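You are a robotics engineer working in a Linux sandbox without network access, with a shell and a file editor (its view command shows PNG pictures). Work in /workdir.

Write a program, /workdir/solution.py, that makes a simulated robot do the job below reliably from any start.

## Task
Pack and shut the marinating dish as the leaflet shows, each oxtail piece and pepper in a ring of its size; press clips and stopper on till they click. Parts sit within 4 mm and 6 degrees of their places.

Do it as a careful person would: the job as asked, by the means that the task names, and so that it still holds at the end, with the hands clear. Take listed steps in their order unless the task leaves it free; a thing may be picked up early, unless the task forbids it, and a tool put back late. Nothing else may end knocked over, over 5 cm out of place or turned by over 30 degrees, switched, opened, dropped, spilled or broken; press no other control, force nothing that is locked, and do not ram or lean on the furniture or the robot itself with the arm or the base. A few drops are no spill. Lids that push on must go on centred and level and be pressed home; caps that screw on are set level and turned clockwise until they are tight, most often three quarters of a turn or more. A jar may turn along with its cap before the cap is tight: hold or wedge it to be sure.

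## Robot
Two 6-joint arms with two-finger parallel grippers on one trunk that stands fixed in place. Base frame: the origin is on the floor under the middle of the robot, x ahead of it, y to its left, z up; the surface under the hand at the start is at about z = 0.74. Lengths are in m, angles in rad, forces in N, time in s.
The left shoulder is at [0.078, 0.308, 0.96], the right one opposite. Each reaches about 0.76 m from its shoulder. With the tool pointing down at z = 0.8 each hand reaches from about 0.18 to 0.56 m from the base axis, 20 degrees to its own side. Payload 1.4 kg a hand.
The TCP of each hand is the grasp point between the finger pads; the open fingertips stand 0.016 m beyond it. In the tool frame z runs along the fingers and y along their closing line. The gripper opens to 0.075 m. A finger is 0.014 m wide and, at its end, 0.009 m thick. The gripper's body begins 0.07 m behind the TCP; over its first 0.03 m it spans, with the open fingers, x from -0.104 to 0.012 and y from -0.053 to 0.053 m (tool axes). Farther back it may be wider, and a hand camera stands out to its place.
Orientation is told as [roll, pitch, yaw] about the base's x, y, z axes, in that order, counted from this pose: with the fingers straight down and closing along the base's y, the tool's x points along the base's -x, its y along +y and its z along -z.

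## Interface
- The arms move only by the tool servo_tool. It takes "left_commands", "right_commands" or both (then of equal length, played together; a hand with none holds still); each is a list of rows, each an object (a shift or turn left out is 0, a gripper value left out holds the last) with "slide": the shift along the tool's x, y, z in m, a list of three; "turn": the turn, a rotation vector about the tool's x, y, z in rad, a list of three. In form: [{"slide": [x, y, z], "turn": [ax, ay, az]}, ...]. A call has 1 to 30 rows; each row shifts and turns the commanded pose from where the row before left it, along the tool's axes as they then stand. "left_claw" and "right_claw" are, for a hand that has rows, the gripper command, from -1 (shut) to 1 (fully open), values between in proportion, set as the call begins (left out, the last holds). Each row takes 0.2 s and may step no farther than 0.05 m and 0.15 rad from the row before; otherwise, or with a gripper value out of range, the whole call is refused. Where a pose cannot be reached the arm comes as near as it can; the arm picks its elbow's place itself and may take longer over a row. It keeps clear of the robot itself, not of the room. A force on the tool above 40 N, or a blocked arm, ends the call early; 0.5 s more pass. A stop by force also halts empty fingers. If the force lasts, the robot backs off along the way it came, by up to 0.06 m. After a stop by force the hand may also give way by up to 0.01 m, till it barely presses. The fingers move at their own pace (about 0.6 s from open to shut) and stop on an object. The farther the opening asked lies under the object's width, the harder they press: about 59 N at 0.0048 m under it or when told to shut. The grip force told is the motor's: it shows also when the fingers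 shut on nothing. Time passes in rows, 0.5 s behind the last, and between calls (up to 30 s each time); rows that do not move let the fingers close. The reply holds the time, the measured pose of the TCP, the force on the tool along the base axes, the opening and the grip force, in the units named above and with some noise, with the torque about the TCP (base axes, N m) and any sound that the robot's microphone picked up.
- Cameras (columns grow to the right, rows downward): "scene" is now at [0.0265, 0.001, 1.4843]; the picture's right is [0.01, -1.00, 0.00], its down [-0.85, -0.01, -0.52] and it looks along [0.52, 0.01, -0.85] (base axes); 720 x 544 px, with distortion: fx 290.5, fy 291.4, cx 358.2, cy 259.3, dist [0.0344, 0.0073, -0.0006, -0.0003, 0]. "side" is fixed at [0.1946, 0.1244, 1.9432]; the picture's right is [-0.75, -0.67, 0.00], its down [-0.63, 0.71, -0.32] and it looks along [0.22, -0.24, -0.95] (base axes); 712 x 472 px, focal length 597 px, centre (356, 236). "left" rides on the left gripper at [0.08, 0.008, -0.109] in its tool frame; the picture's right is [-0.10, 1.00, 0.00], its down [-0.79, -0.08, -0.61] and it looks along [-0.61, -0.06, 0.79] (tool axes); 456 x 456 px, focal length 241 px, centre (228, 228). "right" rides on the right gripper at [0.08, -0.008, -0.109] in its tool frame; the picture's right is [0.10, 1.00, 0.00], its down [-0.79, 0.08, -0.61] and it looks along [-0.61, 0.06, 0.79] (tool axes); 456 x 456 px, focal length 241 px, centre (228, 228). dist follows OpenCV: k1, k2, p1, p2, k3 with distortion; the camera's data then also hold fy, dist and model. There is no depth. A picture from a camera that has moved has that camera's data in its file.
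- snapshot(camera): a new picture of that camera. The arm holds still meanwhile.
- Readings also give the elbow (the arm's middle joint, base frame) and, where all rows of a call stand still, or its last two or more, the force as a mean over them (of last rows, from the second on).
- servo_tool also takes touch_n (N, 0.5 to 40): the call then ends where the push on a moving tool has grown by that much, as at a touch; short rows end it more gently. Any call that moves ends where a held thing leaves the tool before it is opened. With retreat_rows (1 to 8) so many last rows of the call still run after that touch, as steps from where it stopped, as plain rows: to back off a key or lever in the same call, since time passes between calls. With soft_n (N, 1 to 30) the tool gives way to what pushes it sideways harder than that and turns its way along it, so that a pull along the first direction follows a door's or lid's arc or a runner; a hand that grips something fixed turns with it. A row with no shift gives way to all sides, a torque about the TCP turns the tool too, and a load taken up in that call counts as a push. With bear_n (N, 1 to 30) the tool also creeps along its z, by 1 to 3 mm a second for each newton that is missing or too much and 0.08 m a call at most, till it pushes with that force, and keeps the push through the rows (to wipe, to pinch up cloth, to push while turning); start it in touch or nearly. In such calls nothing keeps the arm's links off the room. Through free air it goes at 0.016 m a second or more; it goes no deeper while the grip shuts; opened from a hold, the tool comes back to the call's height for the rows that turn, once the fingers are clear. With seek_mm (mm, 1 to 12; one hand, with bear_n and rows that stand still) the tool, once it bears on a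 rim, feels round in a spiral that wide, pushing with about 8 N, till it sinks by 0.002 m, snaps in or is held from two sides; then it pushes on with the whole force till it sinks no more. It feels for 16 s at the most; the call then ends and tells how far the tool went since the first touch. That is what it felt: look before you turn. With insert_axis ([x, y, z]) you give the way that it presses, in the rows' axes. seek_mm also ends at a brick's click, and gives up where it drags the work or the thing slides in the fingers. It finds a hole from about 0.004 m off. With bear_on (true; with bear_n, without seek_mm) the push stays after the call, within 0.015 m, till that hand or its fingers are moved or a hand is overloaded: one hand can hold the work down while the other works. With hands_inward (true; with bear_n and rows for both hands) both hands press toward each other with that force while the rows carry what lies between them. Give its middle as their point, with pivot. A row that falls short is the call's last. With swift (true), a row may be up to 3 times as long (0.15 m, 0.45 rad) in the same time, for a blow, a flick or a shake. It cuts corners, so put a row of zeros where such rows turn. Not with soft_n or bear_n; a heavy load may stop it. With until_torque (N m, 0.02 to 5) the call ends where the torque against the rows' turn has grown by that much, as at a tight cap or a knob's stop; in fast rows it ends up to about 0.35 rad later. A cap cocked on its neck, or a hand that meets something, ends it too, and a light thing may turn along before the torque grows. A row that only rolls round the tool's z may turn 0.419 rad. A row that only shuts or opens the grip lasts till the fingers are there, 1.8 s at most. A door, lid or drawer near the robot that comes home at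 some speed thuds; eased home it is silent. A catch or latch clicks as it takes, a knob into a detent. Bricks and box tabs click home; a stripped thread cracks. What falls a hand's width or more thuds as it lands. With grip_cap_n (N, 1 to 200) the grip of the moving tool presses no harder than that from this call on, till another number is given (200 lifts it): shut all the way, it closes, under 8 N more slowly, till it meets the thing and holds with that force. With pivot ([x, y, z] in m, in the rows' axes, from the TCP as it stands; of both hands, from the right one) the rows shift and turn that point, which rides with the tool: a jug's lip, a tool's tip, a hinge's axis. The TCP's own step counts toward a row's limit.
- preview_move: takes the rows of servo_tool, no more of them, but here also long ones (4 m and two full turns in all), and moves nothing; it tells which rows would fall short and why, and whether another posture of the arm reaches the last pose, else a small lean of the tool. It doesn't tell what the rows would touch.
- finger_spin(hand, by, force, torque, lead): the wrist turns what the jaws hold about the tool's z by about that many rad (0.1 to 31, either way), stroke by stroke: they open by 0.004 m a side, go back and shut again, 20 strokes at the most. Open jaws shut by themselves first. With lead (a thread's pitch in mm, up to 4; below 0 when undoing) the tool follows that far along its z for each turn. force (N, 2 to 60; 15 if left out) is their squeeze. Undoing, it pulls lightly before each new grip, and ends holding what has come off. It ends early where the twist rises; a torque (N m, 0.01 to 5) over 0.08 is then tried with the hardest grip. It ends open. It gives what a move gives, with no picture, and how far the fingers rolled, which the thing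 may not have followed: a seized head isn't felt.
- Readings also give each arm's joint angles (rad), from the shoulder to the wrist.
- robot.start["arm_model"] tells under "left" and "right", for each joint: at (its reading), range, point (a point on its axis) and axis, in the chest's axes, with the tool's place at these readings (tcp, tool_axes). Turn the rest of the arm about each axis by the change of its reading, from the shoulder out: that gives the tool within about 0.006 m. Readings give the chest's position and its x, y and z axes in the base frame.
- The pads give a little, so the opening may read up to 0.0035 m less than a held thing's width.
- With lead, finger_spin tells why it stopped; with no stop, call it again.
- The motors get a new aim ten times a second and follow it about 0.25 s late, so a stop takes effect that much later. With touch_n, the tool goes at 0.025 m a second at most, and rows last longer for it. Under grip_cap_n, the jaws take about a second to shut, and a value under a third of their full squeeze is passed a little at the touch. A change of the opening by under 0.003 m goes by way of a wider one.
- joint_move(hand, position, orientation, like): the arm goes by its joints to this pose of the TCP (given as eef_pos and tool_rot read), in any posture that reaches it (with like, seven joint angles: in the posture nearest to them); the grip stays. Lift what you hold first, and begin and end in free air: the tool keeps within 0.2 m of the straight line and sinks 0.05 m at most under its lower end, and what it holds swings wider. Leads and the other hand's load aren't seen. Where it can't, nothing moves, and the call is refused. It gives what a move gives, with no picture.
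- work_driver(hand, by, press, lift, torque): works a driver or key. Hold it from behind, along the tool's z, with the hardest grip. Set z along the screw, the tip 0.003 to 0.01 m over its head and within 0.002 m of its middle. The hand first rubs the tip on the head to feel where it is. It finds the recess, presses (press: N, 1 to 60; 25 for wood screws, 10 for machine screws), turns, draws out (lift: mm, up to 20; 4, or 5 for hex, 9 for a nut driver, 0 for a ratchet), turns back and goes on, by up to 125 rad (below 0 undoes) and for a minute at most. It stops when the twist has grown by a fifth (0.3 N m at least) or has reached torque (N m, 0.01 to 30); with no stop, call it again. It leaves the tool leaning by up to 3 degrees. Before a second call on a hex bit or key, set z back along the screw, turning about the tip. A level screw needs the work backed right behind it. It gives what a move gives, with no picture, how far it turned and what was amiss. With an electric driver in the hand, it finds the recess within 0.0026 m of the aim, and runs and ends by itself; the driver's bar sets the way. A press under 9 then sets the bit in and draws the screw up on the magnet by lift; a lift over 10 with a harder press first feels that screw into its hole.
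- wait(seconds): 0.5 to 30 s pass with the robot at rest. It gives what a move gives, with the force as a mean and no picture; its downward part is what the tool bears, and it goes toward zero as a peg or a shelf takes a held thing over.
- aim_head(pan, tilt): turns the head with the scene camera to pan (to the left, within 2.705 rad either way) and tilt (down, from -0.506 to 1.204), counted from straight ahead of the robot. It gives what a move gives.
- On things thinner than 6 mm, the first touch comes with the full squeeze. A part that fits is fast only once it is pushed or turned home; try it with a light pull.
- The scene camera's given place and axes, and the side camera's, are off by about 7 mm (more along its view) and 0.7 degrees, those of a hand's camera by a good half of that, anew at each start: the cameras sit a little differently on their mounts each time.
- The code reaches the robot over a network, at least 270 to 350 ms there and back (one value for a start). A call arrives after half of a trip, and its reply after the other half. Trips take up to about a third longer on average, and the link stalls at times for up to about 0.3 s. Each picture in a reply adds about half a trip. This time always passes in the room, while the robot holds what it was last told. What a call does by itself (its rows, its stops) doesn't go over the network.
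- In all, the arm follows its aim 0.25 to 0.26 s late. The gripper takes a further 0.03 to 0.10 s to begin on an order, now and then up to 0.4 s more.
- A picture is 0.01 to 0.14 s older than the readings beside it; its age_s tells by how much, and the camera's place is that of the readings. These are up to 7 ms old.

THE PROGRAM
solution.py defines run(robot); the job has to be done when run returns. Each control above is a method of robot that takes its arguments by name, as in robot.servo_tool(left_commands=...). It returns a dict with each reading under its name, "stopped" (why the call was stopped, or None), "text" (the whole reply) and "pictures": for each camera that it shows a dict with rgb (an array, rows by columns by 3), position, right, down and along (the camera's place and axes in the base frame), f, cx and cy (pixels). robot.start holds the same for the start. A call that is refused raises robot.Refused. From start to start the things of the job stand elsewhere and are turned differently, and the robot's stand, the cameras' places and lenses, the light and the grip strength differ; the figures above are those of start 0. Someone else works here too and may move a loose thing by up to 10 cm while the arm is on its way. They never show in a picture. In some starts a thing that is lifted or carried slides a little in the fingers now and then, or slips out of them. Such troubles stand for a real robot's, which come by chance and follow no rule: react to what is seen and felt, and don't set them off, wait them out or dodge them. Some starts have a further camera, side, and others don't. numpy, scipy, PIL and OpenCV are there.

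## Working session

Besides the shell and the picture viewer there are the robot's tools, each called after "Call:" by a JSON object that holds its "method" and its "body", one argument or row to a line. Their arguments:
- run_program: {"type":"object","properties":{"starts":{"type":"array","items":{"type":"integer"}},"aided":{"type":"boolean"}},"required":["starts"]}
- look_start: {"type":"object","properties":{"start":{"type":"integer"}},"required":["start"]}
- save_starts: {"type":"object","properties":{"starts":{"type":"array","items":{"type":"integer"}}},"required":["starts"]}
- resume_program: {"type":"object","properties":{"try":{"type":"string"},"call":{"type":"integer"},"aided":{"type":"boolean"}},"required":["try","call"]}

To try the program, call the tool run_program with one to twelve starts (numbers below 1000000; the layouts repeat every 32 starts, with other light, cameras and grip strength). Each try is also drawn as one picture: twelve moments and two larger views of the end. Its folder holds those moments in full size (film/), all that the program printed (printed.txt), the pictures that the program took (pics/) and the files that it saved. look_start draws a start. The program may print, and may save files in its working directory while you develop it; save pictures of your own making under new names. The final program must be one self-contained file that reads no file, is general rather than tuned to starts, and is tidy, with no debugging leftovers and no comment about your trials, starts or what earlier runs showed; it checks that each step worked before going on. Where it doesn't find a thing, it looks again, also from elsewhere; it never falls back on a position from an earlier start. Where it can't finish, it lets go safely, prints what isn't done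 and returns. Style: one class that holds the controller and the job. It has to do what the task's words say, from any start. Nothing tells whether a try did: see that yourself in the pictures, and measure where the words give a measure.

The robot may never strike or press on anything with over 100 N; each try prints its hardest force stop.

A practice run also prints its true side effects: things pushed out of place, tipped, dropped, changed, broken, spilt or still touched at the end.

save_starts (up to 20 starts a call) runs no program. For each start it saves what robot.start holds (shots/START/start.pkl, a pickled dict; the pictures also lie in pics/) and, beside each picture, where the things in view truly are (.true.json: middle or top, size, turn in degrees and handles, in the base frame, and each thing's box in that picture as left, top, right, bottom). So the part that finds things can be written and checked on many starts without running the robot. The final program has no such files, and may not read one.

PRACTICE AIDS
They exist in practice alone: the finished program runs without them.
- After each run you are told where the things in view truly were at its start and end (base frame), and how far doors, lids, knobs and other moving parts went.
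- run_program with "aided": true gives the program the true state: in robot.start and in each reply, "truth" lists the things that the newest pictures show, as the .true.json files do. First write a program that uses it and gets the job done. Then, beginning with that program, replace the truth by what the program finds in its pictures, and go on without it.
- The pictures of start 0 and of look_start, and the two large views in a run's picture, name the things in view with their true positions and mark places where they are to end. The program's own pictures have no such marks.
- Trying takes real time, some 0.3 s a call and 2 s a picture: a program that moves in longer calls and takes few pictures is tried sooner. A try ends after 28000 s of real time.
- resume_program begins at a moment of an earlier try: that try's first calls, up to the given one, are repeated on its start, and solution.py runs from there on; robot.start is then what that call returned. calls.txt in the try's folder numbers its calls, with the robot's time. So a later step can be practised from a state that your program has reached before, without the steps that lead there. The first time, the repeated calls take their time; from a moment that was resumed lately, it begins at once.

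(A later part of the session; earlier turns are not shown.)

```bash
cd /workdir/dev; cat src/c_robot.py
```

```text
# ---------------------------------------------------------------- the controller and the job

@dataclass(eq=False)
class Thing:
    kind: Kind
    pose: np.ndarray
    size: float = 0.0               # of its patch, as long as a hand's camera has not told its kind
    seat: "Site" = None             # where it is in the dish, once it is there
    tries: int = 0                  # how often it was put there

    def blocks(self):
        return [Block(self.pose @ shift(x * MM, y * MM, (low + high) / 2 * MM),
                      np.array([half_x, half_y, (high - low) / 2]) * MM, corner * MM)
                for x, y, half_x, half_y, low, high, corner in self.kind.bulk]

    def hull(self):
        """Points round its bulk, in its own frame."""
        solids = [box(*bulk[:6]) if bulk[6] == 0 else lathe((bulk[2], bulk[4]), (bulk[2], bulk[5]), stretch=bulk[3] / bulk[2])[::2]
                  for bulk in self.kind.bulk]
        if self.kind in (RACK, LID):
            solids += [np.linspace(solids[0][a], solids[0][b], 9) for a, b in ((0, 2), (2, 6), (6, 4), (4, 0))]
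        return np.vstack(solids)


@dataclass(eq=False)
class Site:
    """A place to put a thing: on a host that it moves with, or on the table."""
    host: Thing
    offset: np.ndarray
    depth: float = 0.0              # how far the thing sinks in, from where it could first touch
    final: bool = False

    def pose(self):
        return self.host.pose @ self.offset if self.host else self.offset


@dataclass
class Carry:
    cost: float
    thing: Thing = None
    site: Site = None
    hand: str = None
    grip: Grip = None
    facing: float = 0.0             # the hand's turn on the thing
    tilt: float = 0.0               # its lean, fingers forward
    spin: float = 0.0               # the thing's turn on the site
    slide: np.ndarray = None        # where the dish is first dragged to, by this thing

    def grasp(self, shut=False):
        return self.grip.tool(self.facing, self.tilt, shut)


@dataclass
class Arm:
    aim: np.ndarray                 # the commanded pose
    mount: np.ndarray               # the camera in the tool's frame, as given
    swing: float                    # the last reading of the first joint
    slack: float = 0.0              # where in its play that joint lies, from -1 to 1
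    errors: np.ndarray = field(default_factory=lambda: USUAL_ERRORS.copy())
    calibrated: bool = False
    parked: bool = False
    holds: Thing = None             # its pose stays the one that it was taken from
    in_hand: np.ndarray = None      # the held thing in the tool's frame
    as_taken: np.ndarray = None     # the same, before it could slide
    held_gap: float = 0.0


# An arm's errors: six joint offsets, a step of its base, a step of its camera, and the play of its first joint.
USUAL_ERRORS = np.r_[0, 0, 0, 0.02, np.zeros(14), 0.002]
ERROR_SPREAD = np.r_[0.012, 0.015, 0.015, 0.05, 0.04, 0.05, [0.012] * 3, 0.012, 0.015, 0.001, [0.006] * 3, [0.007] * 3, 0.001]
OPEN_TIPS = np.array([[6.8, -39, 13.5], [6.8, 39, 13.5]]) * MM
YAWS = np.arange(24) * 15 * DEG
TILTS = np.array([-30, -22, -15, -8, 0, 8, 16, 23, 30, 36, 42, 48, 54]) * DEG
SPINS = turn(2, YAWS)
EASY = 6.0          # a carry that costs more is weighed against two easier ones
PATIENCE = 14       # moves without progress before the job is given up
SLIDES = [(r * math.cos(a), r * math.sin(a), yaw * DEG) for r in (0.025, 0.042) for a in YAWS[::2] for yaw in (0, -10, 10)]
NUDGES = np.array([(0, 0), (0, 0), (1, 2), (-1, -2), (-1.5, 3.5), (1.5, -3.5)]) * MM     # tried in turn round a seat
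TRUNK_ROOM = np.array([(-100, -10, 8, 25), (-90, 0, 3, 50)]) * MM    # its outline is known to about a centimetre
HOVER = 0.045
CLEAR = 0.001       # a thing is let go this far over its ground: in touch, it would be pushed aside
STICTION = 0.0015   # by how much the first joint trails its command
TREMOR = np.array([0.006, 0.016, -0.014, 0.015, 0.012, 0.008])      # of the six joints, at its start
FADING = np.r_[np.linspace(1, 0.2, 10) * (-1) ** np.arange(10), 0]


class Setback(Exception):
    """A move did not go as planned; the step starts over with a fresh look. Things named after the message are lost."""


def camera_of(picture):
    pose = shift(*picture["position"])
    u, _, v = np.linalg.svd(np.c_[picture["right"], picture["down"], picture["along"]])
    pose[:3, :3] = u @ v
    return pose


def adjoint(pose):
    """Turns a small step in the axes of pose into the same step in the axes that pose is given in."""
    axes, (x, y, z) = pose[:3, :3], pose[:3, 3]
    return np.block([[axes, np.array([[0, -z, y], [z, 0, -x], [-y, x, 0]]) @ axes], [np.zeros((3, 3)), axes]])


class DishPacker:
    def __init__(self, robot):
        self.robot = robot
        self.state = dict(robot.start)
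        self.arms = {}
        for hand in SIDE:
            read = self.reading(hand)
            mount = np.linalg.solve(read, camera_of(robot.start["pictures"][hand]))
            self.arms[hand] = Arm(read, mount, inverse(hand, read)[0])
        self.things = []
        self.leaflets = []
        self.flanks = []
        self.heard = ""                 # since the last part was led to its catch
        self.latched = 0                # how many parts have clicked and not popped off again
        self.shunned = []               # (hand, pose) where a move went wrong
        self.stirred = False            # whether a hand has been in the dish since its food was last looked over
        self.centrings = 0              # how often the packed rack was shifted
        self.slid = np.eye(4)           # the dish's pose, counted from where it stood

    # ------------------------------------------------------------ where the hands truly are

    def call(self, name, **arguments):
        reply = getattr(self.robot, name)(**arguments)
        self.state.update(reply)
        heard = str(reply.get("heard", ""))
        self.heard, self.latched = self.heard + heard, self.latched + heard.count("snap") - heard.count("pop")
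        for hand, arm in self.arms.items():
            swing = inverse(hand, self.reading(hand))[0]
            if abs(swing - arm.swing) > 0.0003:
                arm.slack, arm.swing = np.clip(arm.slack - (swing - arm.swing) / USUAL_ERRORS[18], -1, 1), swing
        return reply

    def reading(self, hand):
        roll, pitch, yaw = self.state[hand + "_tool_rot"]
        return upright(*self.state[hand + "_eef_pos"], yaw) @ turn(1, pitch) @ turn(0, roll) @ DOWN

    def gap(self, hand):
        return self.state[hand + "_finger_gap"]

    @staticmethod
    def base(hand, errors):
        return shift(*SHOULDER[hand]) @ step(errors[6:12]) @ shift(*-SHOULDER[hand])

    def true_tool(self, hand, q, slack, errors):
        return self.base(hand, errors) @ forward(hand, q + errors[:6] + np.eye(6)[0] * slack * errors[18])

    def tool(self, hand):
        arm = self.arms[hand]
        return self.true_tool(hand, inverse(hand, self.reading(hand)), arm.slack, arm.errors)

    def joints(self, hand, poses):
        """The joint readings at which the tool truly has these poses."""
        arm = self.arms[hand]
        q = inverse(hand, np.linalg.inv(self.base(hand, arm.errors)) @ poses)
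        return q - arm.errors[:6] - np.eye(6)[0] * arm.slack * arm.errors[18]

    def strain(self, hand, poses, spare=1.0):
        """A cost that grows toward the joints' limits and is infinite where the poses are out of reach."""
        q = self.joints(hand, poses)
        room = np.minimum(q - LOWEST, HIGHEST - q).min(-1) - 0.07 * spare
        bend = q[..., 2] + min(self.arms[hand].errors[2], 0) - CRANK
        stretch = np.exp(-np.maximum(bend - 0.35, 0) / 0.2) + 50 * np.maximum(0.35 - bend, 0)
        return np.where((room < 0) | (bend < 0.05 + 0.2 * spare), np.inf, np.exp(-np.abs(room) / 0.1) + stretch)

    def shunning(self, hand, poses):
        """How many moves have gone wrong in poses like these."""
        count = np.zeros(poses.shape[:-2])
        for failed in (pose for who, pose in self.shunned if who == hand):
            near = np.linalg.norm(poses[..., :2, 3] - failed[:2, 3], axis=-1) < 0.04
            count += near * np.exp(((poses[..., :3, :3] * failed[:3, :3]).sum((-1, -2)) - 3) / 0.1)
        return count

    def room(self, hand, poses, gap, without=(), load=None, enough=0.05):
        """How far the gripper at these poses, with the points of its load, keeps from everything else."""
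        own = GRIPPER + GRIPPER_OPENS * gap
        points = spread_over(poses, own if load is None else np.vstack([own, load]))
        blocks = self.leaflets + self.flanks + [b for thing in self.things if thing not in without for b in thing.blocks()]
        least = clearance(points, blocks, enough)
        near = poses[:, 0, 3] < 0.36
        if near.any():
            x, y, z = np.moveaxis(spread_over(forward(hand, self.joints(hand, poses[near]).T), own), -1, 0)
            post = np.hypot(x - SHOULDER[hand][0], y - SHOULDER[hand][1]) - 0.072
            trunk = np.minimum(post, np.maximum.reduce([x - 0.16, z - 0.855, np.abs(y) - 0.44])).min(1)
            least[near] = np.minimum(least[near], np.interp(trunk, *TRUNK_ROOM))
        return least

    # ------------------------------------------------------------ moving

    def drive(self, hand, aims, rest=1, gap=None, **options):
        """Command these poses, one a row, then rest; False if the move was cut short."""
        arm = self.arms[hand]
        twists = [between(a, b) for a, b in zip([arm.aim] + aims, aims)]
        rows = [{"slide": t[:3].tolist(), "turn": t[3:].tolist()} for t in twists] + [{}] * rest
        if gap is not None:
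            options[hand + "_claw"] = float(np.clip(2 * gap / WIDEST - 1, -1, 1))
        for first in range(0, len(rows), 30):
            reply = self.call("servo_tool", **{hand + "_commands": rows[first:first + 30]}, **options)
            if reply["stopped"] or "out of reach" in reply["text"] or "would meet" in reply["text"]:
                arm.aim = self.reading(hand)
                return False
        arm.aim = aims[-1] if aims else arm.aim
        return True

    def lag(self, hand):
        return inverse(hand, self.arms[hand].aim) - inverse(hand, self.reading(hand))

    def glide(self, hand, poses, pace=0.035, end_lag=None, **options):
        """Lead the tool through these poses, starting and ending gently; pace is the longest row."""
        arm = self.arms[hand]
        now = inverse(hand, self.reading(hand))
        path = np.vstack([now, self.joints(hand, np.array(poses))])
        lag = self.lag(hand)
        swing = path[-1, 0] - now[0]
        if abs(swing) > 0.0008 and end_lag is None:
            lag[0] = math.copysign(max(STICTION, lag[0] * np.sign(swing)), swing)
        change = 0 if end_lag is None else end_lag - lag
        marks = [forward(hand, q) for q in path]
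        hops = np.array([between(a, b) for a, b in zip(marks, marks[1:])])
        rows = np.maximum(np.linalg.norm(hops[:, :3], axis=1) / pace, np.linalg.norm(hops[:, 3:], axis=1) / 0.125)
        rows = np.r_[0, np.cumsum(rows + 1e-6)]
        count = math.ceil(rows[-1] + 1.5 * min(rows[-1], 1.5) + np.abs(change).sum() / 0.05)
        speed = np.minimum(np.minimum(np.arange(count), np.arange(count)[::-1]) * 0.35 + 0.3, 1)
        share = np.cumsum(speed) / speed.sum()
        aims = [np.array([np.interp(s * rows[-1], rows, column) for column in path.T]) + lag + change * s
                for s in share]
        arm.parked = False
        return self.drive(hand, [forward(hand, q) for q in aims], **options)

    def straight(self, hand, goal, pace=0.02, **options):
        start = self.tool(hand)
        twist = between(start, goal)
        count = int(np.linalg.norm(twist[:3]) / 0.01) + 1
        return self.glide(hand, [start @ step(twist * (k + 1) / count) for k in range(count)], pace, **options)

    def lower(self, hand, goal, heights, **options):
        """Sink slowly to these heights over the goal; each stage takes out the miss of the one before."""
        for height in heights:
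            if not self.straight(hand, shift(z=height) @ goal, 0.007, **options):
                raise Setback("the " + hand + " hand met something on its way down")
        return self.height(hand, goal)

    def height(self, hand, goal):
        return self.tool(hand)[2, 3] - goal[2, 3]

    def tremble(self, hand, goal, lag):
        """Aim at a goal close by with a tremor that dies away: it frees the joints from their friction."""
        aim = self.joints(hand, goal) + lag
        self.drive(hand, [forward(hand, aim + TREMOR * share) for share in FADING], 0)
        self.arms[hand].slack = 0.0

    def home_in(self, hand, goal, lag, close=0.0008):
        """Bring the tool to a goal close by as exactly as can be; return the lag that the joints have there."""
        lags, self.arms[hand].slack = [], 0.0
        while not lags or len(lags) < 4 and apart(self.tool(hand), goal) > close:
            self.tremble(hand, goal, np.mean(lags, 0) if lags else lag)
            lags.append(self.lag(hand))
        return np.mean(lags, 0)

    def touch_down(self, hand, goal, start=0.011):
        """Sink in small steps from that far over the goal till the held thing rests; ease off, and return that height."""
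        if self.height(hand, goal) > start + 0.008:
            self.lower(hand, goal, (start + 0.002,))
        lag = self.home_in(hand, shift(z=start) @ goal, self.lag(hand), 0.0014)
        for height in np.arange(start - 0.0035, -0.014, -0.0035):
            self.tremble(hand, shift(z=height) @ goal, lag)
            if self.height(hand, goal) > height + 0.0018:
                break
        height = self.height(hand, goal)
        self.home_in(hand, shift(z=height + CLEAR) @ goal, lag)
        return height

    def lead(self, hand, aims):
        """Move the joints' aims evenly to the first of these, and on through the others."""
        start = inverse(hand, self.arms[hand].aim)
        aims = np.vstack([np.linspace(start, aims[0], 3 + int(np.abs(aims[0] - start).sum() / 0.07))[1:-1], aims])
        self.drive(hand, [forward(hand, aim) for aim in aims], 2)

    def push(self, hand, goal, lag, force, sway=0.0):
        """Bear down on what the tool has met over the goal, while a sideways force goes once round; then let up."""
        q, forces = self.joints(hand, shift(z=self.height(hand, goal)) @ goal), [(0, 0, -force)]
        if sway:
            forces = [(sway * math.cos(a), sway * math.sin(a), -force) for a in np.arange(13) * 36 * DEG] + forces
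        self.lead(hand, q + lag + np.array(forces) @ give(hand, q).T)
        self.glide(hand, [self.tool(hand)], end_lag=lag)
        return self.height(hand, goal)

    def travel(self, hand, goal, gap=None):
        """Go to the goal through free air, in an arc about the shoulder that keeps a load level."""
        arm = self.arms[hand]

        def polar(pose):
            x, y, _ = pose[:3, 3] - SHOULDER[hand]
            yaw, pitch, roll = Rotation.from_matrix((pose @ DOWN)[:3, :3]).as_euler("ZYX")
            return np.array([math.atan2(y, x), math.hypot(x, y), pose[2, 3], wrap(yaw - math.atan2(y, x)), pitch, roll])

        def poses_through(keys):
            keys = np.vstack([np.linspace(a, b, 2 + int(np.abs((b - a) * (25, 70, 70, 9, 9, 9)).max()))[1:]
                              for a, b in zip(keys, keys[1:])])
            poses = turn(2, keys[:, 0] + keys[:, 3]) @ turn(1, keys[:, 4]) @ turn(0, keys[:, 5]) @ DOWN
            poses[:, :2, 3] = SHOULDER[hand][:2] + keys[:, 1:2] * np.c_[np.cos(keys[:, 0]), np.sin(keys[:, 0])]
            poses[:, 2, 3] = keys[:, 2]
            return poses

        def raised(key, height, radius):
            top = np.r_[key[0], np.clip(key[1], 0.3, radius), max(key[2], height), key[3:]]
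            return [key, key + (top - key) * (0, 0.15, 0.6, 0, 0, 0), top]

        if np.linalg.norm(between(arm.aim, self.reading(hand))[:3]) > 0.016:      # the command was lost track of
            arm.aim = self.reading(hand)
        first, last = polar(self.tool(hand)), polar(goal)
        load = apply(arm.in_hand, arm.holds.hull()) if arm.holds else None
        width = max(self.gap(hand), gap or 0)
        routes = [poses_through([first, last])]
        routes += [poses_through(raised(first, height, radius) + raised(last, height, radius)[::-1])
                   for radius in (0.7, 0.5, 0.44, 0.38, 0.32) for height in (0.86, 0.89, 0.93)]
        by_joints = np.linspace(*self.joints(hand, np.array([self.tool(hand), goal])), 30)[1:]
        routes.append(np.array([self.true_tool(hand, q, arm.slack, arm.errors) for q in by_joints]))
        ends = self.room(hand, np.array([self.tool(hand), goal]), width, [arm.holds], load)
        best, most, hardest = None, -np.inf, self.strain(hand, np.array([self.tool(hand), goal]), 0.0).max() + 3
        for poses in routes:
            if (self.strain(hand, poses[1:-1], 0.0) < hardest).all():
                away = [np.linalg.norm(poses[:, :3, 3] - end[:3, 3], axis=1) for end in (self.tool(hand), goal)]
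                wanted = np.minimum(np.minimum(ends[0] + 0.15 * away[0], ends[1] + 0.15 * away[1]) - 0.003, 0.024)
                spare = (self.room(hand, poses, width, [arm.holds], load) - wanted).min()
                if spare > most:
                    best, most = poses, spare
                if spare > 0:
                    break
        if best is None or most < -0.012:
            self.shunned.append((hand, goal))
            raise Setback("no free way for the " + hand + " hand")
        if not self.glide(hand, best, 0.03 if arm.holds else 0.042, end_lag=0, gap=gap):
            raise Setback("the " + hand + " hand was stopped on its way")

    def park(self, hand):
        if not self.arms[hand].parked:
            self.travel(hand, upright(*SHOULDER[hand], -SIDE[hand] * 95 * DEG) @ shift(0.3) @ DOWN)
            self.arms[hand].parked = True

    # ------------------------------------------------------------ looking with a hand

    def look(self, hand):
        arm = self.arms[hand]
        picture = self.call("snapshot", camera=hand)["pictures"][hand]
        view = View(picture, None)
        view.joints, view.slack = inverse(hand, camera_of(picture) @ np.linalg.inv(arm.mount)), arm.slack
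        view.tool = self.true_tool(hand, view.joints, view.slack, arm.errors)
        view.camera = view.tool @ arm.mount @ step(arm.errors[12:18])
        for side in (1, -1):
            finger = apply(view.tool, (FINGER + (0, self.gap(hand) / 2, 0)) * (1, side, 1))
            view.hide(finger[:8])
            view.hide(finger[4:])
        view.hidden[285:] = 1
        return view

    def viewpoints(self, hand, points, margin=0.03):
        """Tool poses from which the camera sees these points, and a cost for each."""
        arm = self.arms[hand]
        middle = points.mean(0)
        mount = arm.mount @ step(arm.errors[12:18])
        x, y, _ = middle - SHOULDER[hand]
        yaw, tilt, roll, distance = (a.ravel() for a in np.meshgrid(
            np.arange(-105, 106, 15) * DEG, np.arange(-25, 36, 12) * DEG, np.array([-18, 0, 18]) * DEG,
            [0.17, 0.21, 0.25, 0.30, 0.36]))
        poses = turn(2, math.atan2(y, x) + yaw) @ turn(1, -tilt) @ turn(0, roll) @ DOWN
        ray = mount[:3, :3] @ (0, -0.44, 0.9)
        poses[:, :3, 3] = middle - (poses[:, :3, :3] @ (mount[:3, 3] + ray * distance[:, None])[..., None])[..., 0]
        cameras = poses @ mount
        local = (points - cameras[:, None, :3, 3]) @ cameras[:, :3, :3]
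        right, down = local[..., 0] / local[..., 2], local[..., 1] / local[..., 2]
        in_view = ((np.abs(right) < 0.88) & (down > -0.88) & (down < -0.17) & (local[..., 2] > 0)).mean(1)
        slant = np.arccos(np.clip((cameras[:, 2, 3] - middle[2]) / distance, -1, 1))
        steep = 20 * DEG if np.ptp(points, axis=0).max() < 0.1 else 40 * DEG
        cost = 4 * (1 - in_view) + (slant / steep) ** 2 + distance / 0.12 + self.strain(hand, poses)
        keep = np.argsort(cost)[:min(500, np.isfinite(cost).sum())]
        if len(keep):
            load = apply(arm.in_hand, arm.holds.hull()) if arm.holds else None
            keep = keep[self.room(hand, poses[keep], WIDEST, [arm.holds], load) > margin]
        if not len(keep):
            raise Setback("no place to look from")
        return poses[keep], cost[keep]

    def go_and_look(self, hand, points, unlike=(), margin=0.03, near=None):
        """Take a picture of these points, from a posture unlike those of the given views and near the given pose."""
        poses, cost = self.viewpoints(hand, points, margin)
        q = self.joints(hand, poses)
        cost = cost + (0.3 if near is None else 1.0) * np.abs(q - self.joints(hand, self.tool(hand) if near is None else near)).max(1)
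        for view in unlike:
            cost = cost + 4 * np.exp(-np.linalg.norm((q - view.joints) * (2, 1, 1, 1.5, 2, 1), axis=1) ** 2 / 1.2)
        cost = cost + 3 * self.shunning(hand, poses)
        self.travel(hand, poses[cost.argmin()], None if self.arms[hand].holds else WIDEST)
        return self.look(hand)

    # ------------------------------------------------------------ learning an arm's errors

    def learn(self, hand, landmark, sights, tips):
        """Solve for the arm's errors from its sights of the landmark and of the fingertips."""
        arm = self.arms[hand]

        def misses(x):
            mount = arm.mount @ step(x[12:18])
            out = [(x[:19] - USUAL_ERRORS) / ERROR_SPREAD, x[19:] / (0.002, 0.002, 0.0005, 0.001, 0.001, 0.01)]
            for q, slack, seen, whiten in sights:
                out.append(whiten @ between(self.true_tool(hand, q, slack, x) @ mount @ seen, landmark @ step(x[19:])))
            if tips is not None:
                local = apply(np.linalg.inv(mount), OPEN_TIPS)
                out.append((local[:, :2] / local[:, 2:] - tips).ravel() / 0.003)
            return np.concatenate(out)

        x = least_squares(misses, np.r_[arm.errors, np.zeros(6)], x_scale=0.01, loss="soft_l1", f_scale=2.5,
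                          ftol=1e-4, max_nfev=12).x
        arm.errors = x[:19]
        return landmark @ step(x[19:])

    def rack_from_head(self):
        view, rack = self.survey(), self.one(RACK)
        guess = search(RACK, view, rack.pose, 0.03, np.arange(-6, 7, 2) * DEG, 0.002)
        return fit(RACK, view, guess, [0.01, 0.01, 1e-4, 1e-4, 1e-4, 0.1], (3, 2, 2)).pose

    def calibrate(self, hand):
        """Look at the rack in several postures and at the fingertips, to learn where hand and camera truly are."""
        arm, before, rack = self.arms[hand], self.rack_from_head(), self.one(RACK)
        landmark, looks = rack.pose if rack.seat else before, self.guise(rack, alone=True)
        arm.errors, pose = USUAL_ERRORS.copy(), landmark
        views, sights, tips = [], [], None
        while len(sights) < 6:
            if len(views) - len(sights) >= 4:
                raise Setback("the " + hand + " camera cannot make out the rack")
            view = self.go_and_look(hand, apply(pose, box(0, 0, 105, 65, PLATE, PLATE)), views, 0.03 if len(sights) > 1 else 0.045)
            views.append(view)
            guess = search(self.guise(rack), view, pose, 0.05, np.arange(-12, 13, 3) * DEG, 0.005)
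            spread = [0.02, 0.02, 0.02, 0.07, 0.07, 0.1]
            guess = fit(self.guise(rack), view, guess, spread, (12, 10, 8, 5, 3)).pose
            sight = fit(looks, view, guess, spread, (5, 3, 2, 2))
            if sight.holes < 8 or sight.support < 0.45:
                continue
            seen = np.linalg.solve(view.camera, sight.pose)
            wobble = adjoint(np.linalg.inv(seen)) * np.repeat([0.4 * MM, 0.12 * DEG], 3)
            spread = np.linalg.inv(sight.weight + np.eye(6)) + wobble @ wobble.T
            sights.append((view.joints, view.slack, seen, np.linalg.cholesky(np.linalg.inv(spread)).T))
            if len(sights) >= 5 and (pixels := fingertips([v.rgb for v in views])) is not None:
                tips = (pixels - view.centre) / view.focal
            pose = self.learn(hand, landmark, sights, tips)
        moved = between(before, self.rack_from_head())
        if np.linalg.norm(moved[:2]) > 0.004 or abs(moved[5]) > 2 * DEG:
            arm.errors = USUAL_ERRORS.copy()
            raise Setback("the rack was moved while the " + hand + " hand looked at it")
        arm.calibrated = True
```

```bash
cd /workdir/dev; cat src/a_geom.py; cat pdev.py
```

```text
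"""Pack the marinating dish with rack, peppers and oxtail, then shut it with lid, clips and stopper."""
import copy
import math
from dataclasses import dataclass, field, replace

import cv2
import numpy as np
from scipy.optimize import least_squares, linear_sum_assignment
from scipy.spatial.transform import Rotation

MM = 0.001
DEG = math.pi / 180
TABLE = 0.74
SIDE = {"right": 1, "left": -1}
OTHER = {"right": "left", "left": "right"}


# ---------------------------------------------------------------- poses (4 x 4 matrices)

def shift(x=0.0, y=0.0, z=0.0):
    pose = np.eye(4)
    pose[:3, 3] = x, y, z
    return pose


def turn(axis, angle):
    """Turn about axis 0, 1 or 2; an array of angles gives an array of poses."""
    angle = np.asarray(angle, float)
    pose = np.tile(np.eye(4), angle.shape + (1, 1))
    i, j = (axis + 1) % 3, (axis + 2) % 3
    pose[..., i, i] = pose[..., j, j] = np.cos(angle)
    pose[..., j, i] = np.sin(angle)
    pose[..., i, j] = -np.sin(angle)
    return pose


def upright(x, y, z, yaw=0.0):
    return shift(x, y, z) @ turn(2, yaw)


def step(twist):
    """The pose that a shift (first three numbers) and a rotation vector (last three) lead to."""
    pose = shift(*twist[:3])
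    pose[:3, :3] = cv2.Rodrigues(np.array(twist[3:6], float))[0]
    return pose


def between(a, b):
    """The step from pose a to pose b, in the axes of a."""
    pose = np.linalg.solve(a, b)
    return np.r_[pose[:3, 3], Rotation.from_matrix(pose[:3, :3]).as_rotvec()]


def apply(pose, points):
    return np.asarray(points) @ pose[:3, :3].T + pose[:3, 3]


def spread_over(poses, points):
    return points @ poses[:, :3, :3].transpose(0, 2, 1) + poses[:, None, :3, 3]


def heading(pose):
    return math.atan2(pose[1, 0] - pose[0, 1], pose[0, 0] + pose[1, 1])


def lean(pose):
    return math.acos(min(1.0, max(-1.0, pose[2, 2])))


def apart(a, b):
    return math.hypot(a[0, 3] - b[0, 3], a[1, 3] - b[1, 3])


def wrap(angle, period=2 * math.pi):
    return (angle + period / 2) % period - period / 2


DOWN = np.diag([-1.0, 1.0, -1.0, 1.0])


# ---------------------------------------------------------------- the arms

SHOULDER = {"right": np.array([0.06, -0.3, 0.96]), "left": np.array([0.06, 0.3, 0.96])}
UPPER_ARM, FOREARM, CRANK, WRIST = 0.264, math.hypot(0.06, 0.245), math.atan2(0.06, 0.245), 0.074
FLANGE = np.array([0.044, 0.0, 0.1663])
LOWEST = np.array([-2.4, -1.536, CRANK, -1.536, -1.536, -2.059])
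HIGHEST = np.array([2.4, 2.059, 3.054, 1.536, 1.536, 2.059])
STIFFNESS = np.array([80.0, 80.0, 80.0, 10.0, 10.0, 10.0])      # N m a radian


def forward(hand, q):
    return (upright(*SHOULDER[hand], q[0]) @ shift(0.02) @ turn(1, q[1]) @ shift(z=UPPER_ARM) @ turn(1, q[2])
            @ shift(-0.06, 0, 0.245) @ turn(1, q[3]) @ shift(z=WRIST) @ turn(0, q[4]) @ turn(2, q[5]) @ shift(*FLANGE))


def inverse(hand, pose):
    """Joint angles for one tool pose or an array of them; a pose too far away gives a straight elbow."""
    axes = pose[..., :3, :3]
    wrist = pose[..., :3, 3] - axes @ FLANGE - SHOULDER[hand]
    swing = np.arctan2(wrist[..., 1], wrist[..., 0])
    m = turn(2, -swing)[..., :3, :3] @ axes
    pitch = np.arctan2(m[..., 0, 2], m[..., 2, 2]) % (2 * math.pi)
    out = np.hypot(wrist[..., 0], wrist[..., 1]) - 0.02 - WRIST * np.sin(pitch)
    up = wrist[..., 2] - WRIST * np.cos(pitch)
    bend = np.arccos(np.clip((out ** 2 + up ** 2 - UPPER_ARM ** 2 - FOREARM ** 2) / (2 * UPPER_ARM * FOREARM), -1, 1))
    raised = np.arctan2(out, up) - np.arctan2(FOREARM * np.sin(bend), UPPER_ARM + FOREARM * np.cos(bend))
    return np.stack([swing, raised, bend + CRANK, pitch - raised - bend - CRANK,
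                     np.arcsin(np.clip(-m[..., 1, 2], -1, 1)), np.arctan2(m[..., 1, 0], m[..., 1, 1])], -1)


def give(hand, q):
    """By how much the joints' aims must lead for each newton that the tool is to push along x, y and z."""
    slopes = np.array([(forward(hand, q + 1e-5 * axis) - forward(hand, q))[:3, 3] / 1e-5 for axis in np.eye(6)])
    return slopes / STIFFNESS[:, None]


def gripper_outline():
    """Points on the edges of the shut gripper, and for each the way in which it moves as the jaws open."""
    def line(a, b, spacing):
        return np.linspace(a, b, int(np.linalg.norm(np.subtract(a, b)) / spacing) + 2)

    steps = [(16, -7, 7, 9.5, 4.5), (4.5, -34, 7, 10, 4.5), (-13, -54, 8, 18, 5), (-32.5, -104, 12, 20, 8)]
    finger = np.vstack([np.vstack([line((fin, y, z), (back, y, z), spacing) for y in (0, thick)]
                                  + [[(x, thick / 2, z) for x in (fin, back)]]
                                  + [[(x, y, z - 9) for x in (fin, back) for y in (0, thick)]])
                        for z, fin, back, thick, spacing in steps])
    body = [line((x, -53, z), (x, 53, z), 18) for x in (-104, 12) for z in (-62, -100)]
    body += [line((-104, y, -62), (12, y, -62), 18) for y in (-53, 53)]
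    body += [line((12, y, -102), (66, y, -102), 14) for y in (-14, 14)]
    body += [line((x, -22, z), (x, 22, z), 15) for x, z in ((62, -104), (82, -92), (100, -108), (98, -132))]
    body = np.vstack(body)
    points = np.vstack([finger, finger * (1, -1, 1), body]) * MM
    return points, np.outer(np.repeat([0.5, -0.5, 0.0], [len(finger), len(finger), len(body)]), (0, 1, 0))


GRIPPER, GRIPPER_OPENS = gripper_outline()
FINGER = np.array([(x, y, z) for z, fin, back, thick in ((16, -7, 7, 9), (-24, -37, 9, 14), (-54, -104, 12, 17))
                   for x in (fin, back) for y in (0, thick)]) * MM     # as the camera sees it, level by level
WIDEST = 0.075
PINCH = 0.010       # how far beyond the TCP the pads hold a part


@dataclass
class Block:
    """An obstacle: a box about the origin of its pose, with rounded upright edges."""
    pose: np.ndarray
    half: np.ndarray
    corner: float = 0.0

    def distance(self, points):
        over = np.abs((points - self.pose[:3, 3]) @ self.pose[:3, :3]) - self.half
        x, y, z = over[..., 0] + self.corner, over[..., 1] + self.corner, over[..., 2]
        flat = np.hypot(np.maximum(x, 0), np.maximum(y, 0)) + np.minimum(np.maximum(x, y), 0) - self.corner
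        return np.hypot(np.maximum(flat, 0), np.maximum(z, 0)) + np.minimum(np.maximum(flat, z), 0)


def clearance(points, blocks, enough):
    """For each row of points, the least distance to the table and to the blocks, as far as it is under enough."""
    cloud = points.reshape(-1, 3)
    x, y, z = np.ascontiguousarray(cloud.T)
    least = np.minimum(z - TABLE, enough)
    low, high = np.array([x.min(), y.min(), z.min()]), np.array([x.max(), y.max(), z.max()])
    for block in blocks:
        middle, reach = block.pose[:3, 3], np.abs(block.pose[:3, :3]) @ block.half + enough
        if (low < middle + reach).all() and (high > middle - reach).all():
            near = np.flatnonzero(z < middle[2] + reach[2])
            near = near[(np.abs(x[near] - middle[0]) < reach[0]) & (np.abs(y[near] - middle[1]) < reach[1])]
            least[near] = np.minimum(least[near], block.distance(cloud[near]))
    return least.reshape(points.shape[:-1]).min(-1)
def tp(t):
    P=tpose(t);return P@turn(2,math.pi/2) if kindof(t) in (CLIP,LARGE,SMALL) else P
_fit=fit;_last=[None];_all=[]
def fit(*a,**k):
    _last[0]=_fit(*a,**k);_all.append(_last[0]);return _last[0]
def f1(x): return '['+' '.join('%.1f'%v for v in np.ravel(x))+']'
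class Dev(DishPacker):
    def note(s,*a):
        s.f.write(f"{len(s.robot.log)-1} {s.state['time_s']:.0f}s "+' '.join(map(str,a))+'\n');s.f.flush()
    def true(s,kind,pose):
        c=[t for t in s.robot.truth or [] if kindof(t) is kind or (kind in OXTAIL and kindof(t) in OXTAIL)]
        t=min(c,key=lambda t:apart(tp(t),pose)) if c else None
        return t if t and apart(tp(t),pose)<.08 else None
    def err(s,kind,pose):
        t=s.true(kind,pose)
        if not t: return ''
        return 'err'+f1(np.r_[(pose[:3,3]-tp(t)[:3,3])/MM,wrap(heading(pose)-heading(tp(t)),2*math.pi if kind in OXTAIL else math.pi)/DEG])+(' WRONGSIZE' if kindof(t) is not kind else '')
    def rel(s,c):
        TP=s.held(c.hand) if s.arms[c.hand].holds else c.thing.pose
        t=s.true(c.thing.kind,TP);h=c.site.host and s.true(c.site.host.kind,c.site.host.pose)
        if not(t and h): return ''
        H=tp(h);H=H@turn(2,math.pi*round(wrap(heading(c.site.host.pose)-heading(H))/math.pi))
        e=between(H@c.site.offset@turn(2,c.spin),tp(t));y=wrap(heading(tp(t))-heading(H@c.site.offset@turn(2,c.spin)),math.pi)
        P=np.linalg.solve(H@c.site.offset@turn(2,c.spin),tp(t))
        return 'TRUE'+f1(np.r_[P[:3,3]/MM,y/DEG])+f" tilt {t['tilt']}"+(' EST'+f1(np.linalg.solve(c.site.pose()@turn(2,c.spin),TP)[:3,3]/MM))
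    def call(s,name,**k):
        r=super().call(name,**k)
        if r.get('heard') or r.get('stopped') or 'out of reach' in r['text'] or 'would meet' in r['text']: s.note('  !!',r.get('heard',''),r.get('stopped') or '',*[l[:200] for l in r['text'].split('\n') if 'reach' in l or 'would meet' in l])
        return r
    def look(s,h):
        v=super().look(h);s.robot.log[-1][1].update(camera_pose=v.camera,tool=v.tool,hidden=np.packbits(v.hidden),tag='',items=[]);v.items=s.robot.log[-1][1]['items'];return v
    def sg(s):
        g=_last[0];return f'sup {g.support:.2f} c{g.contrast:.2f} seen {g.seen:.2f} h{g.holes}'
    def locate(s,view,thing,*a,**k):
        _all.clear();p=super().locate(view,thing,*a,**k);_last[0]=next((g for g in _all if g.pose is p),None) or max(_all,key=lambda g:g.contrast);q=_last[0].pose
        if hasattr(view,'items'): view.items.append((thing.kind.name,q))
        s.note('   locate',thing.kind.name,'NONE' if p is None else '',s.sg(),'moved',f1(mmdeg(between(thing.pose,q))),s.err(thing.kind,q));return p
    def check_hold(s,h,view,**k):
        arm=s.arms[h];b=arm.in_hand.copy();r=super().check_hold(h,view,**k);q=view.tool@arm.in_hand;view.items.append((arm.holds.kind.name,q))
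        s.note('   hold',s.sg(),'gap %.1f'%(s.gap(h)/MM),'moved',f1(mmdeg(between(b,arm.in_hand))),s.err(arm.holds.kind,q));return r
    def calibrate(s,h):
        super().calibrate(h);s.note('calibrated',h,f1(s.arms[h].errors[:6]/DEG),f1(mmdeg(s.arms[h].errors[6:12])),f1(mmdeg(s.arms[h].errors[12:18])))
    def survey(s):
        v=super().survey();s.note('survey',len(s.things),' '.join(f'{t.kind.name[:4]}{s.err(t.kind,t.pose)[3:]}' for t in s.things if not t.seat and t.kind is not TRAY));return v
    def plan(s,*a):
        t=_tm.process_time();c=super().plan(*a);g=c.grip
        s.note('PLAN',c.thing.kind.name,f1(c.thing.pose[:3,3]/MM),c.hand,'seat' if c.site.final else 'REST',f1(c.site.pose()[:3,3]/MM),f'cost {c.cost:.1f} w{g.width} face {c.facing/DEG:.0f} tilt {c.tilt/DEG:.0f} spin {c.spin/DEG:.0f}',f'skew {g.skew/DEG:.0f} roll {g.roll/DEG:.0f}' if g.plain else '','SLIDE'+f1(mmdeg(between(s.one(DISH).pose,c.slide))) if c.slide is not None else '','cpu %.1f'%(_tm.process_time()-t));return c
    def st(s,h): return f"F{f1(s.state[h+'_contact_force'])} M{f1(np.array(s.state[h+'_torque'][:2])*10)} lag{f1((s.arms[h].aim[:3,3]-s.reading(h)[:3,3])/MM)}"
    def lower(s,h,goal,heights,**k):
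        m=super().lower(h,goal,heights,**k);s.note('  lower',f1(np.array(heights)/MM),'at',f1((s.tool(h)-goal)[:3,3]/MM),s.st(h));return m
    def push(s,h,goal,lag,*a,**k):
        r=super().push(h,goal,lag,*a,**k);s.note('  push',a,'at',f1((s.tool(h)-goal)[:3,3]/MM),f1(mmdeg(between(goal,s.tool(h)))[3:]),s.st(h));return r
    def touch_down(s,h,goal,*a):
        n=len(s.robot.log);r=super().touch_down(h,goal,*a);s.note('  touch',len(s.robot.log)-n,'h %.1f'%(r/MM),'at',f1((s.tool(h)-goal)[:3,3]/MM),s.st(h));return r
    def home_in(s,h,goal,*a):
        n=len(s.robot.log);r=super().home_in(h,goal,*a);s.note('   home',len(s.robot.log)-n,'at',f1((s.tool(h)-goal)[:3,3]/MM),s.st(h));return r
    def lead(s,h,aims):
        super().lead(h,aims)
        if len(aims)==1: s.note('  lead',f1(s.tool(h)[:3,3]/MM),s.st(h))
    def grasp(s,c):
        r=super().grasp(c);s.note(' take',r,'gap %.1f'%(s.gap(c.hand)/MM));return r
    def take_aim(s,c,*a,**k):
        g=super().take_aim(c,*a,**k);s.note('  aim: tool off',f1(mmdeg(between(g,s.tool(c.hand)))),'world',f1((s.tool(c.hand)-g)[:3,3]/MM),s.rel(c));return g
    def sits(s,kind,miss,l):
        r=super().sits(kind,miss,l);s.note('  sits',kind.name,r,f1(mmdeg(miss)));return r
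    def advance(s):
        _os.makedirs('states',exist_ok=True);open(f'states/{len(s.robot.log)-1}.pkl','wb').write(dump_state(s));return super().advance()
    def final(s):
        T=s.robot.truth or [];d=s.true(DISH,s.one(DISH).pose);r=s.true(RACK,s.one(RACK).pose)
        if not(d and r): return ''
        D,R=tp(d),tp(r);R=R@turn(2,math.pi*round(wrap(heading(D)-heading(R))/math.pi));o='rack'+f1(mmdeg(between(D,R))[[0,1,5]])
        for t in T:
            if kindof(t) in FOOD and apart(tp(t),D)<.11:
                S=[x for st in STEPS if st[0] is kindof(t) for x in st[2]];o+=' %s%.1f/%.1f%s'%(t['name'][:2],min(apart(tp(t),R@x) for x in S)/MM,min(apart(tp(t),D@x) for x in S)/MM,' TILT%d'%t['tilt'] if t['tilt']>2 else '')
        return o
    def inspect(s,things):
        super().inspect(things);s.note(' INSPECTED',all(t.seat for t in things),'est',f1(mmdeg(between(s.one(DISH).pose,s.one(RACK).pose))[[0,1,5]]),s.final())
    def press(s,h,t,tool):
        s.note(' PRESS',t.kind.name,s.latched);return super().press(h,t,tool)
    def sidestep(s,h,g,w):
        r=super().sidestep(h,g,w);s.note('  SIDESTEP',f1((r-g)[:3,3]/MM));return r
    def attempt(s,*moves):
        def wrapped(m):
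            def f():
                try: return m()
                except Setback: raise
                except Exception:
                    import traceback;s.note('EXCEPTION',traceback.format_exc()[-900:]);raise
            return f
        return super().attempt(*map(wrapped,moves))
    def correct(s,c,t):
        s.note(' CORRECT',c.thing.kind.name,s.rel(c));return super().correct(c,t)
    def confirm(s,c,t):
        try: super().confirm(c,t)
        finally: s.note(' CONFIRM',c.thing.kind.name,bool(c.thing.seat),s.rel(c))
_init=Setback.__init__
def run(robot):
    r=Logged(robot)
    if RESUME:
        r.start=dict(r.start,pictures={h:dict(position=[0,0,0],right=[1,0,0],down=[0,1,0],along=[0,0,1]) for h in SIDE});r.log+=[('pad',{},{})]*RESUME[0]
        for k,v in RESUME[2].items(): r.start.setdefault(k,v)
    s=Dev(r);s.f=open('notes.txt','w')
    if RESUME: load_state(s,_b64.b64decode(RESUME[1]))
    if 'START' in globals(): vars(s).update(START)
    def init(e,*a): _init(e,*a);s.note('SETBACK',a[0])
    Setback.__init__=init
    try: s.probe() if hasattr(s,'probe') else s.run()
    finally:
        r.log[0]=('start',{},dict(r.log[0][2],pictures={n:dict(p,rgb=cv2.imencode('.jpg',p['rgb'])[1]) for n,p in r.log[0][2]['pictures'].items() if 'rgb' in p}))
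        r.save();s.note('END')
```

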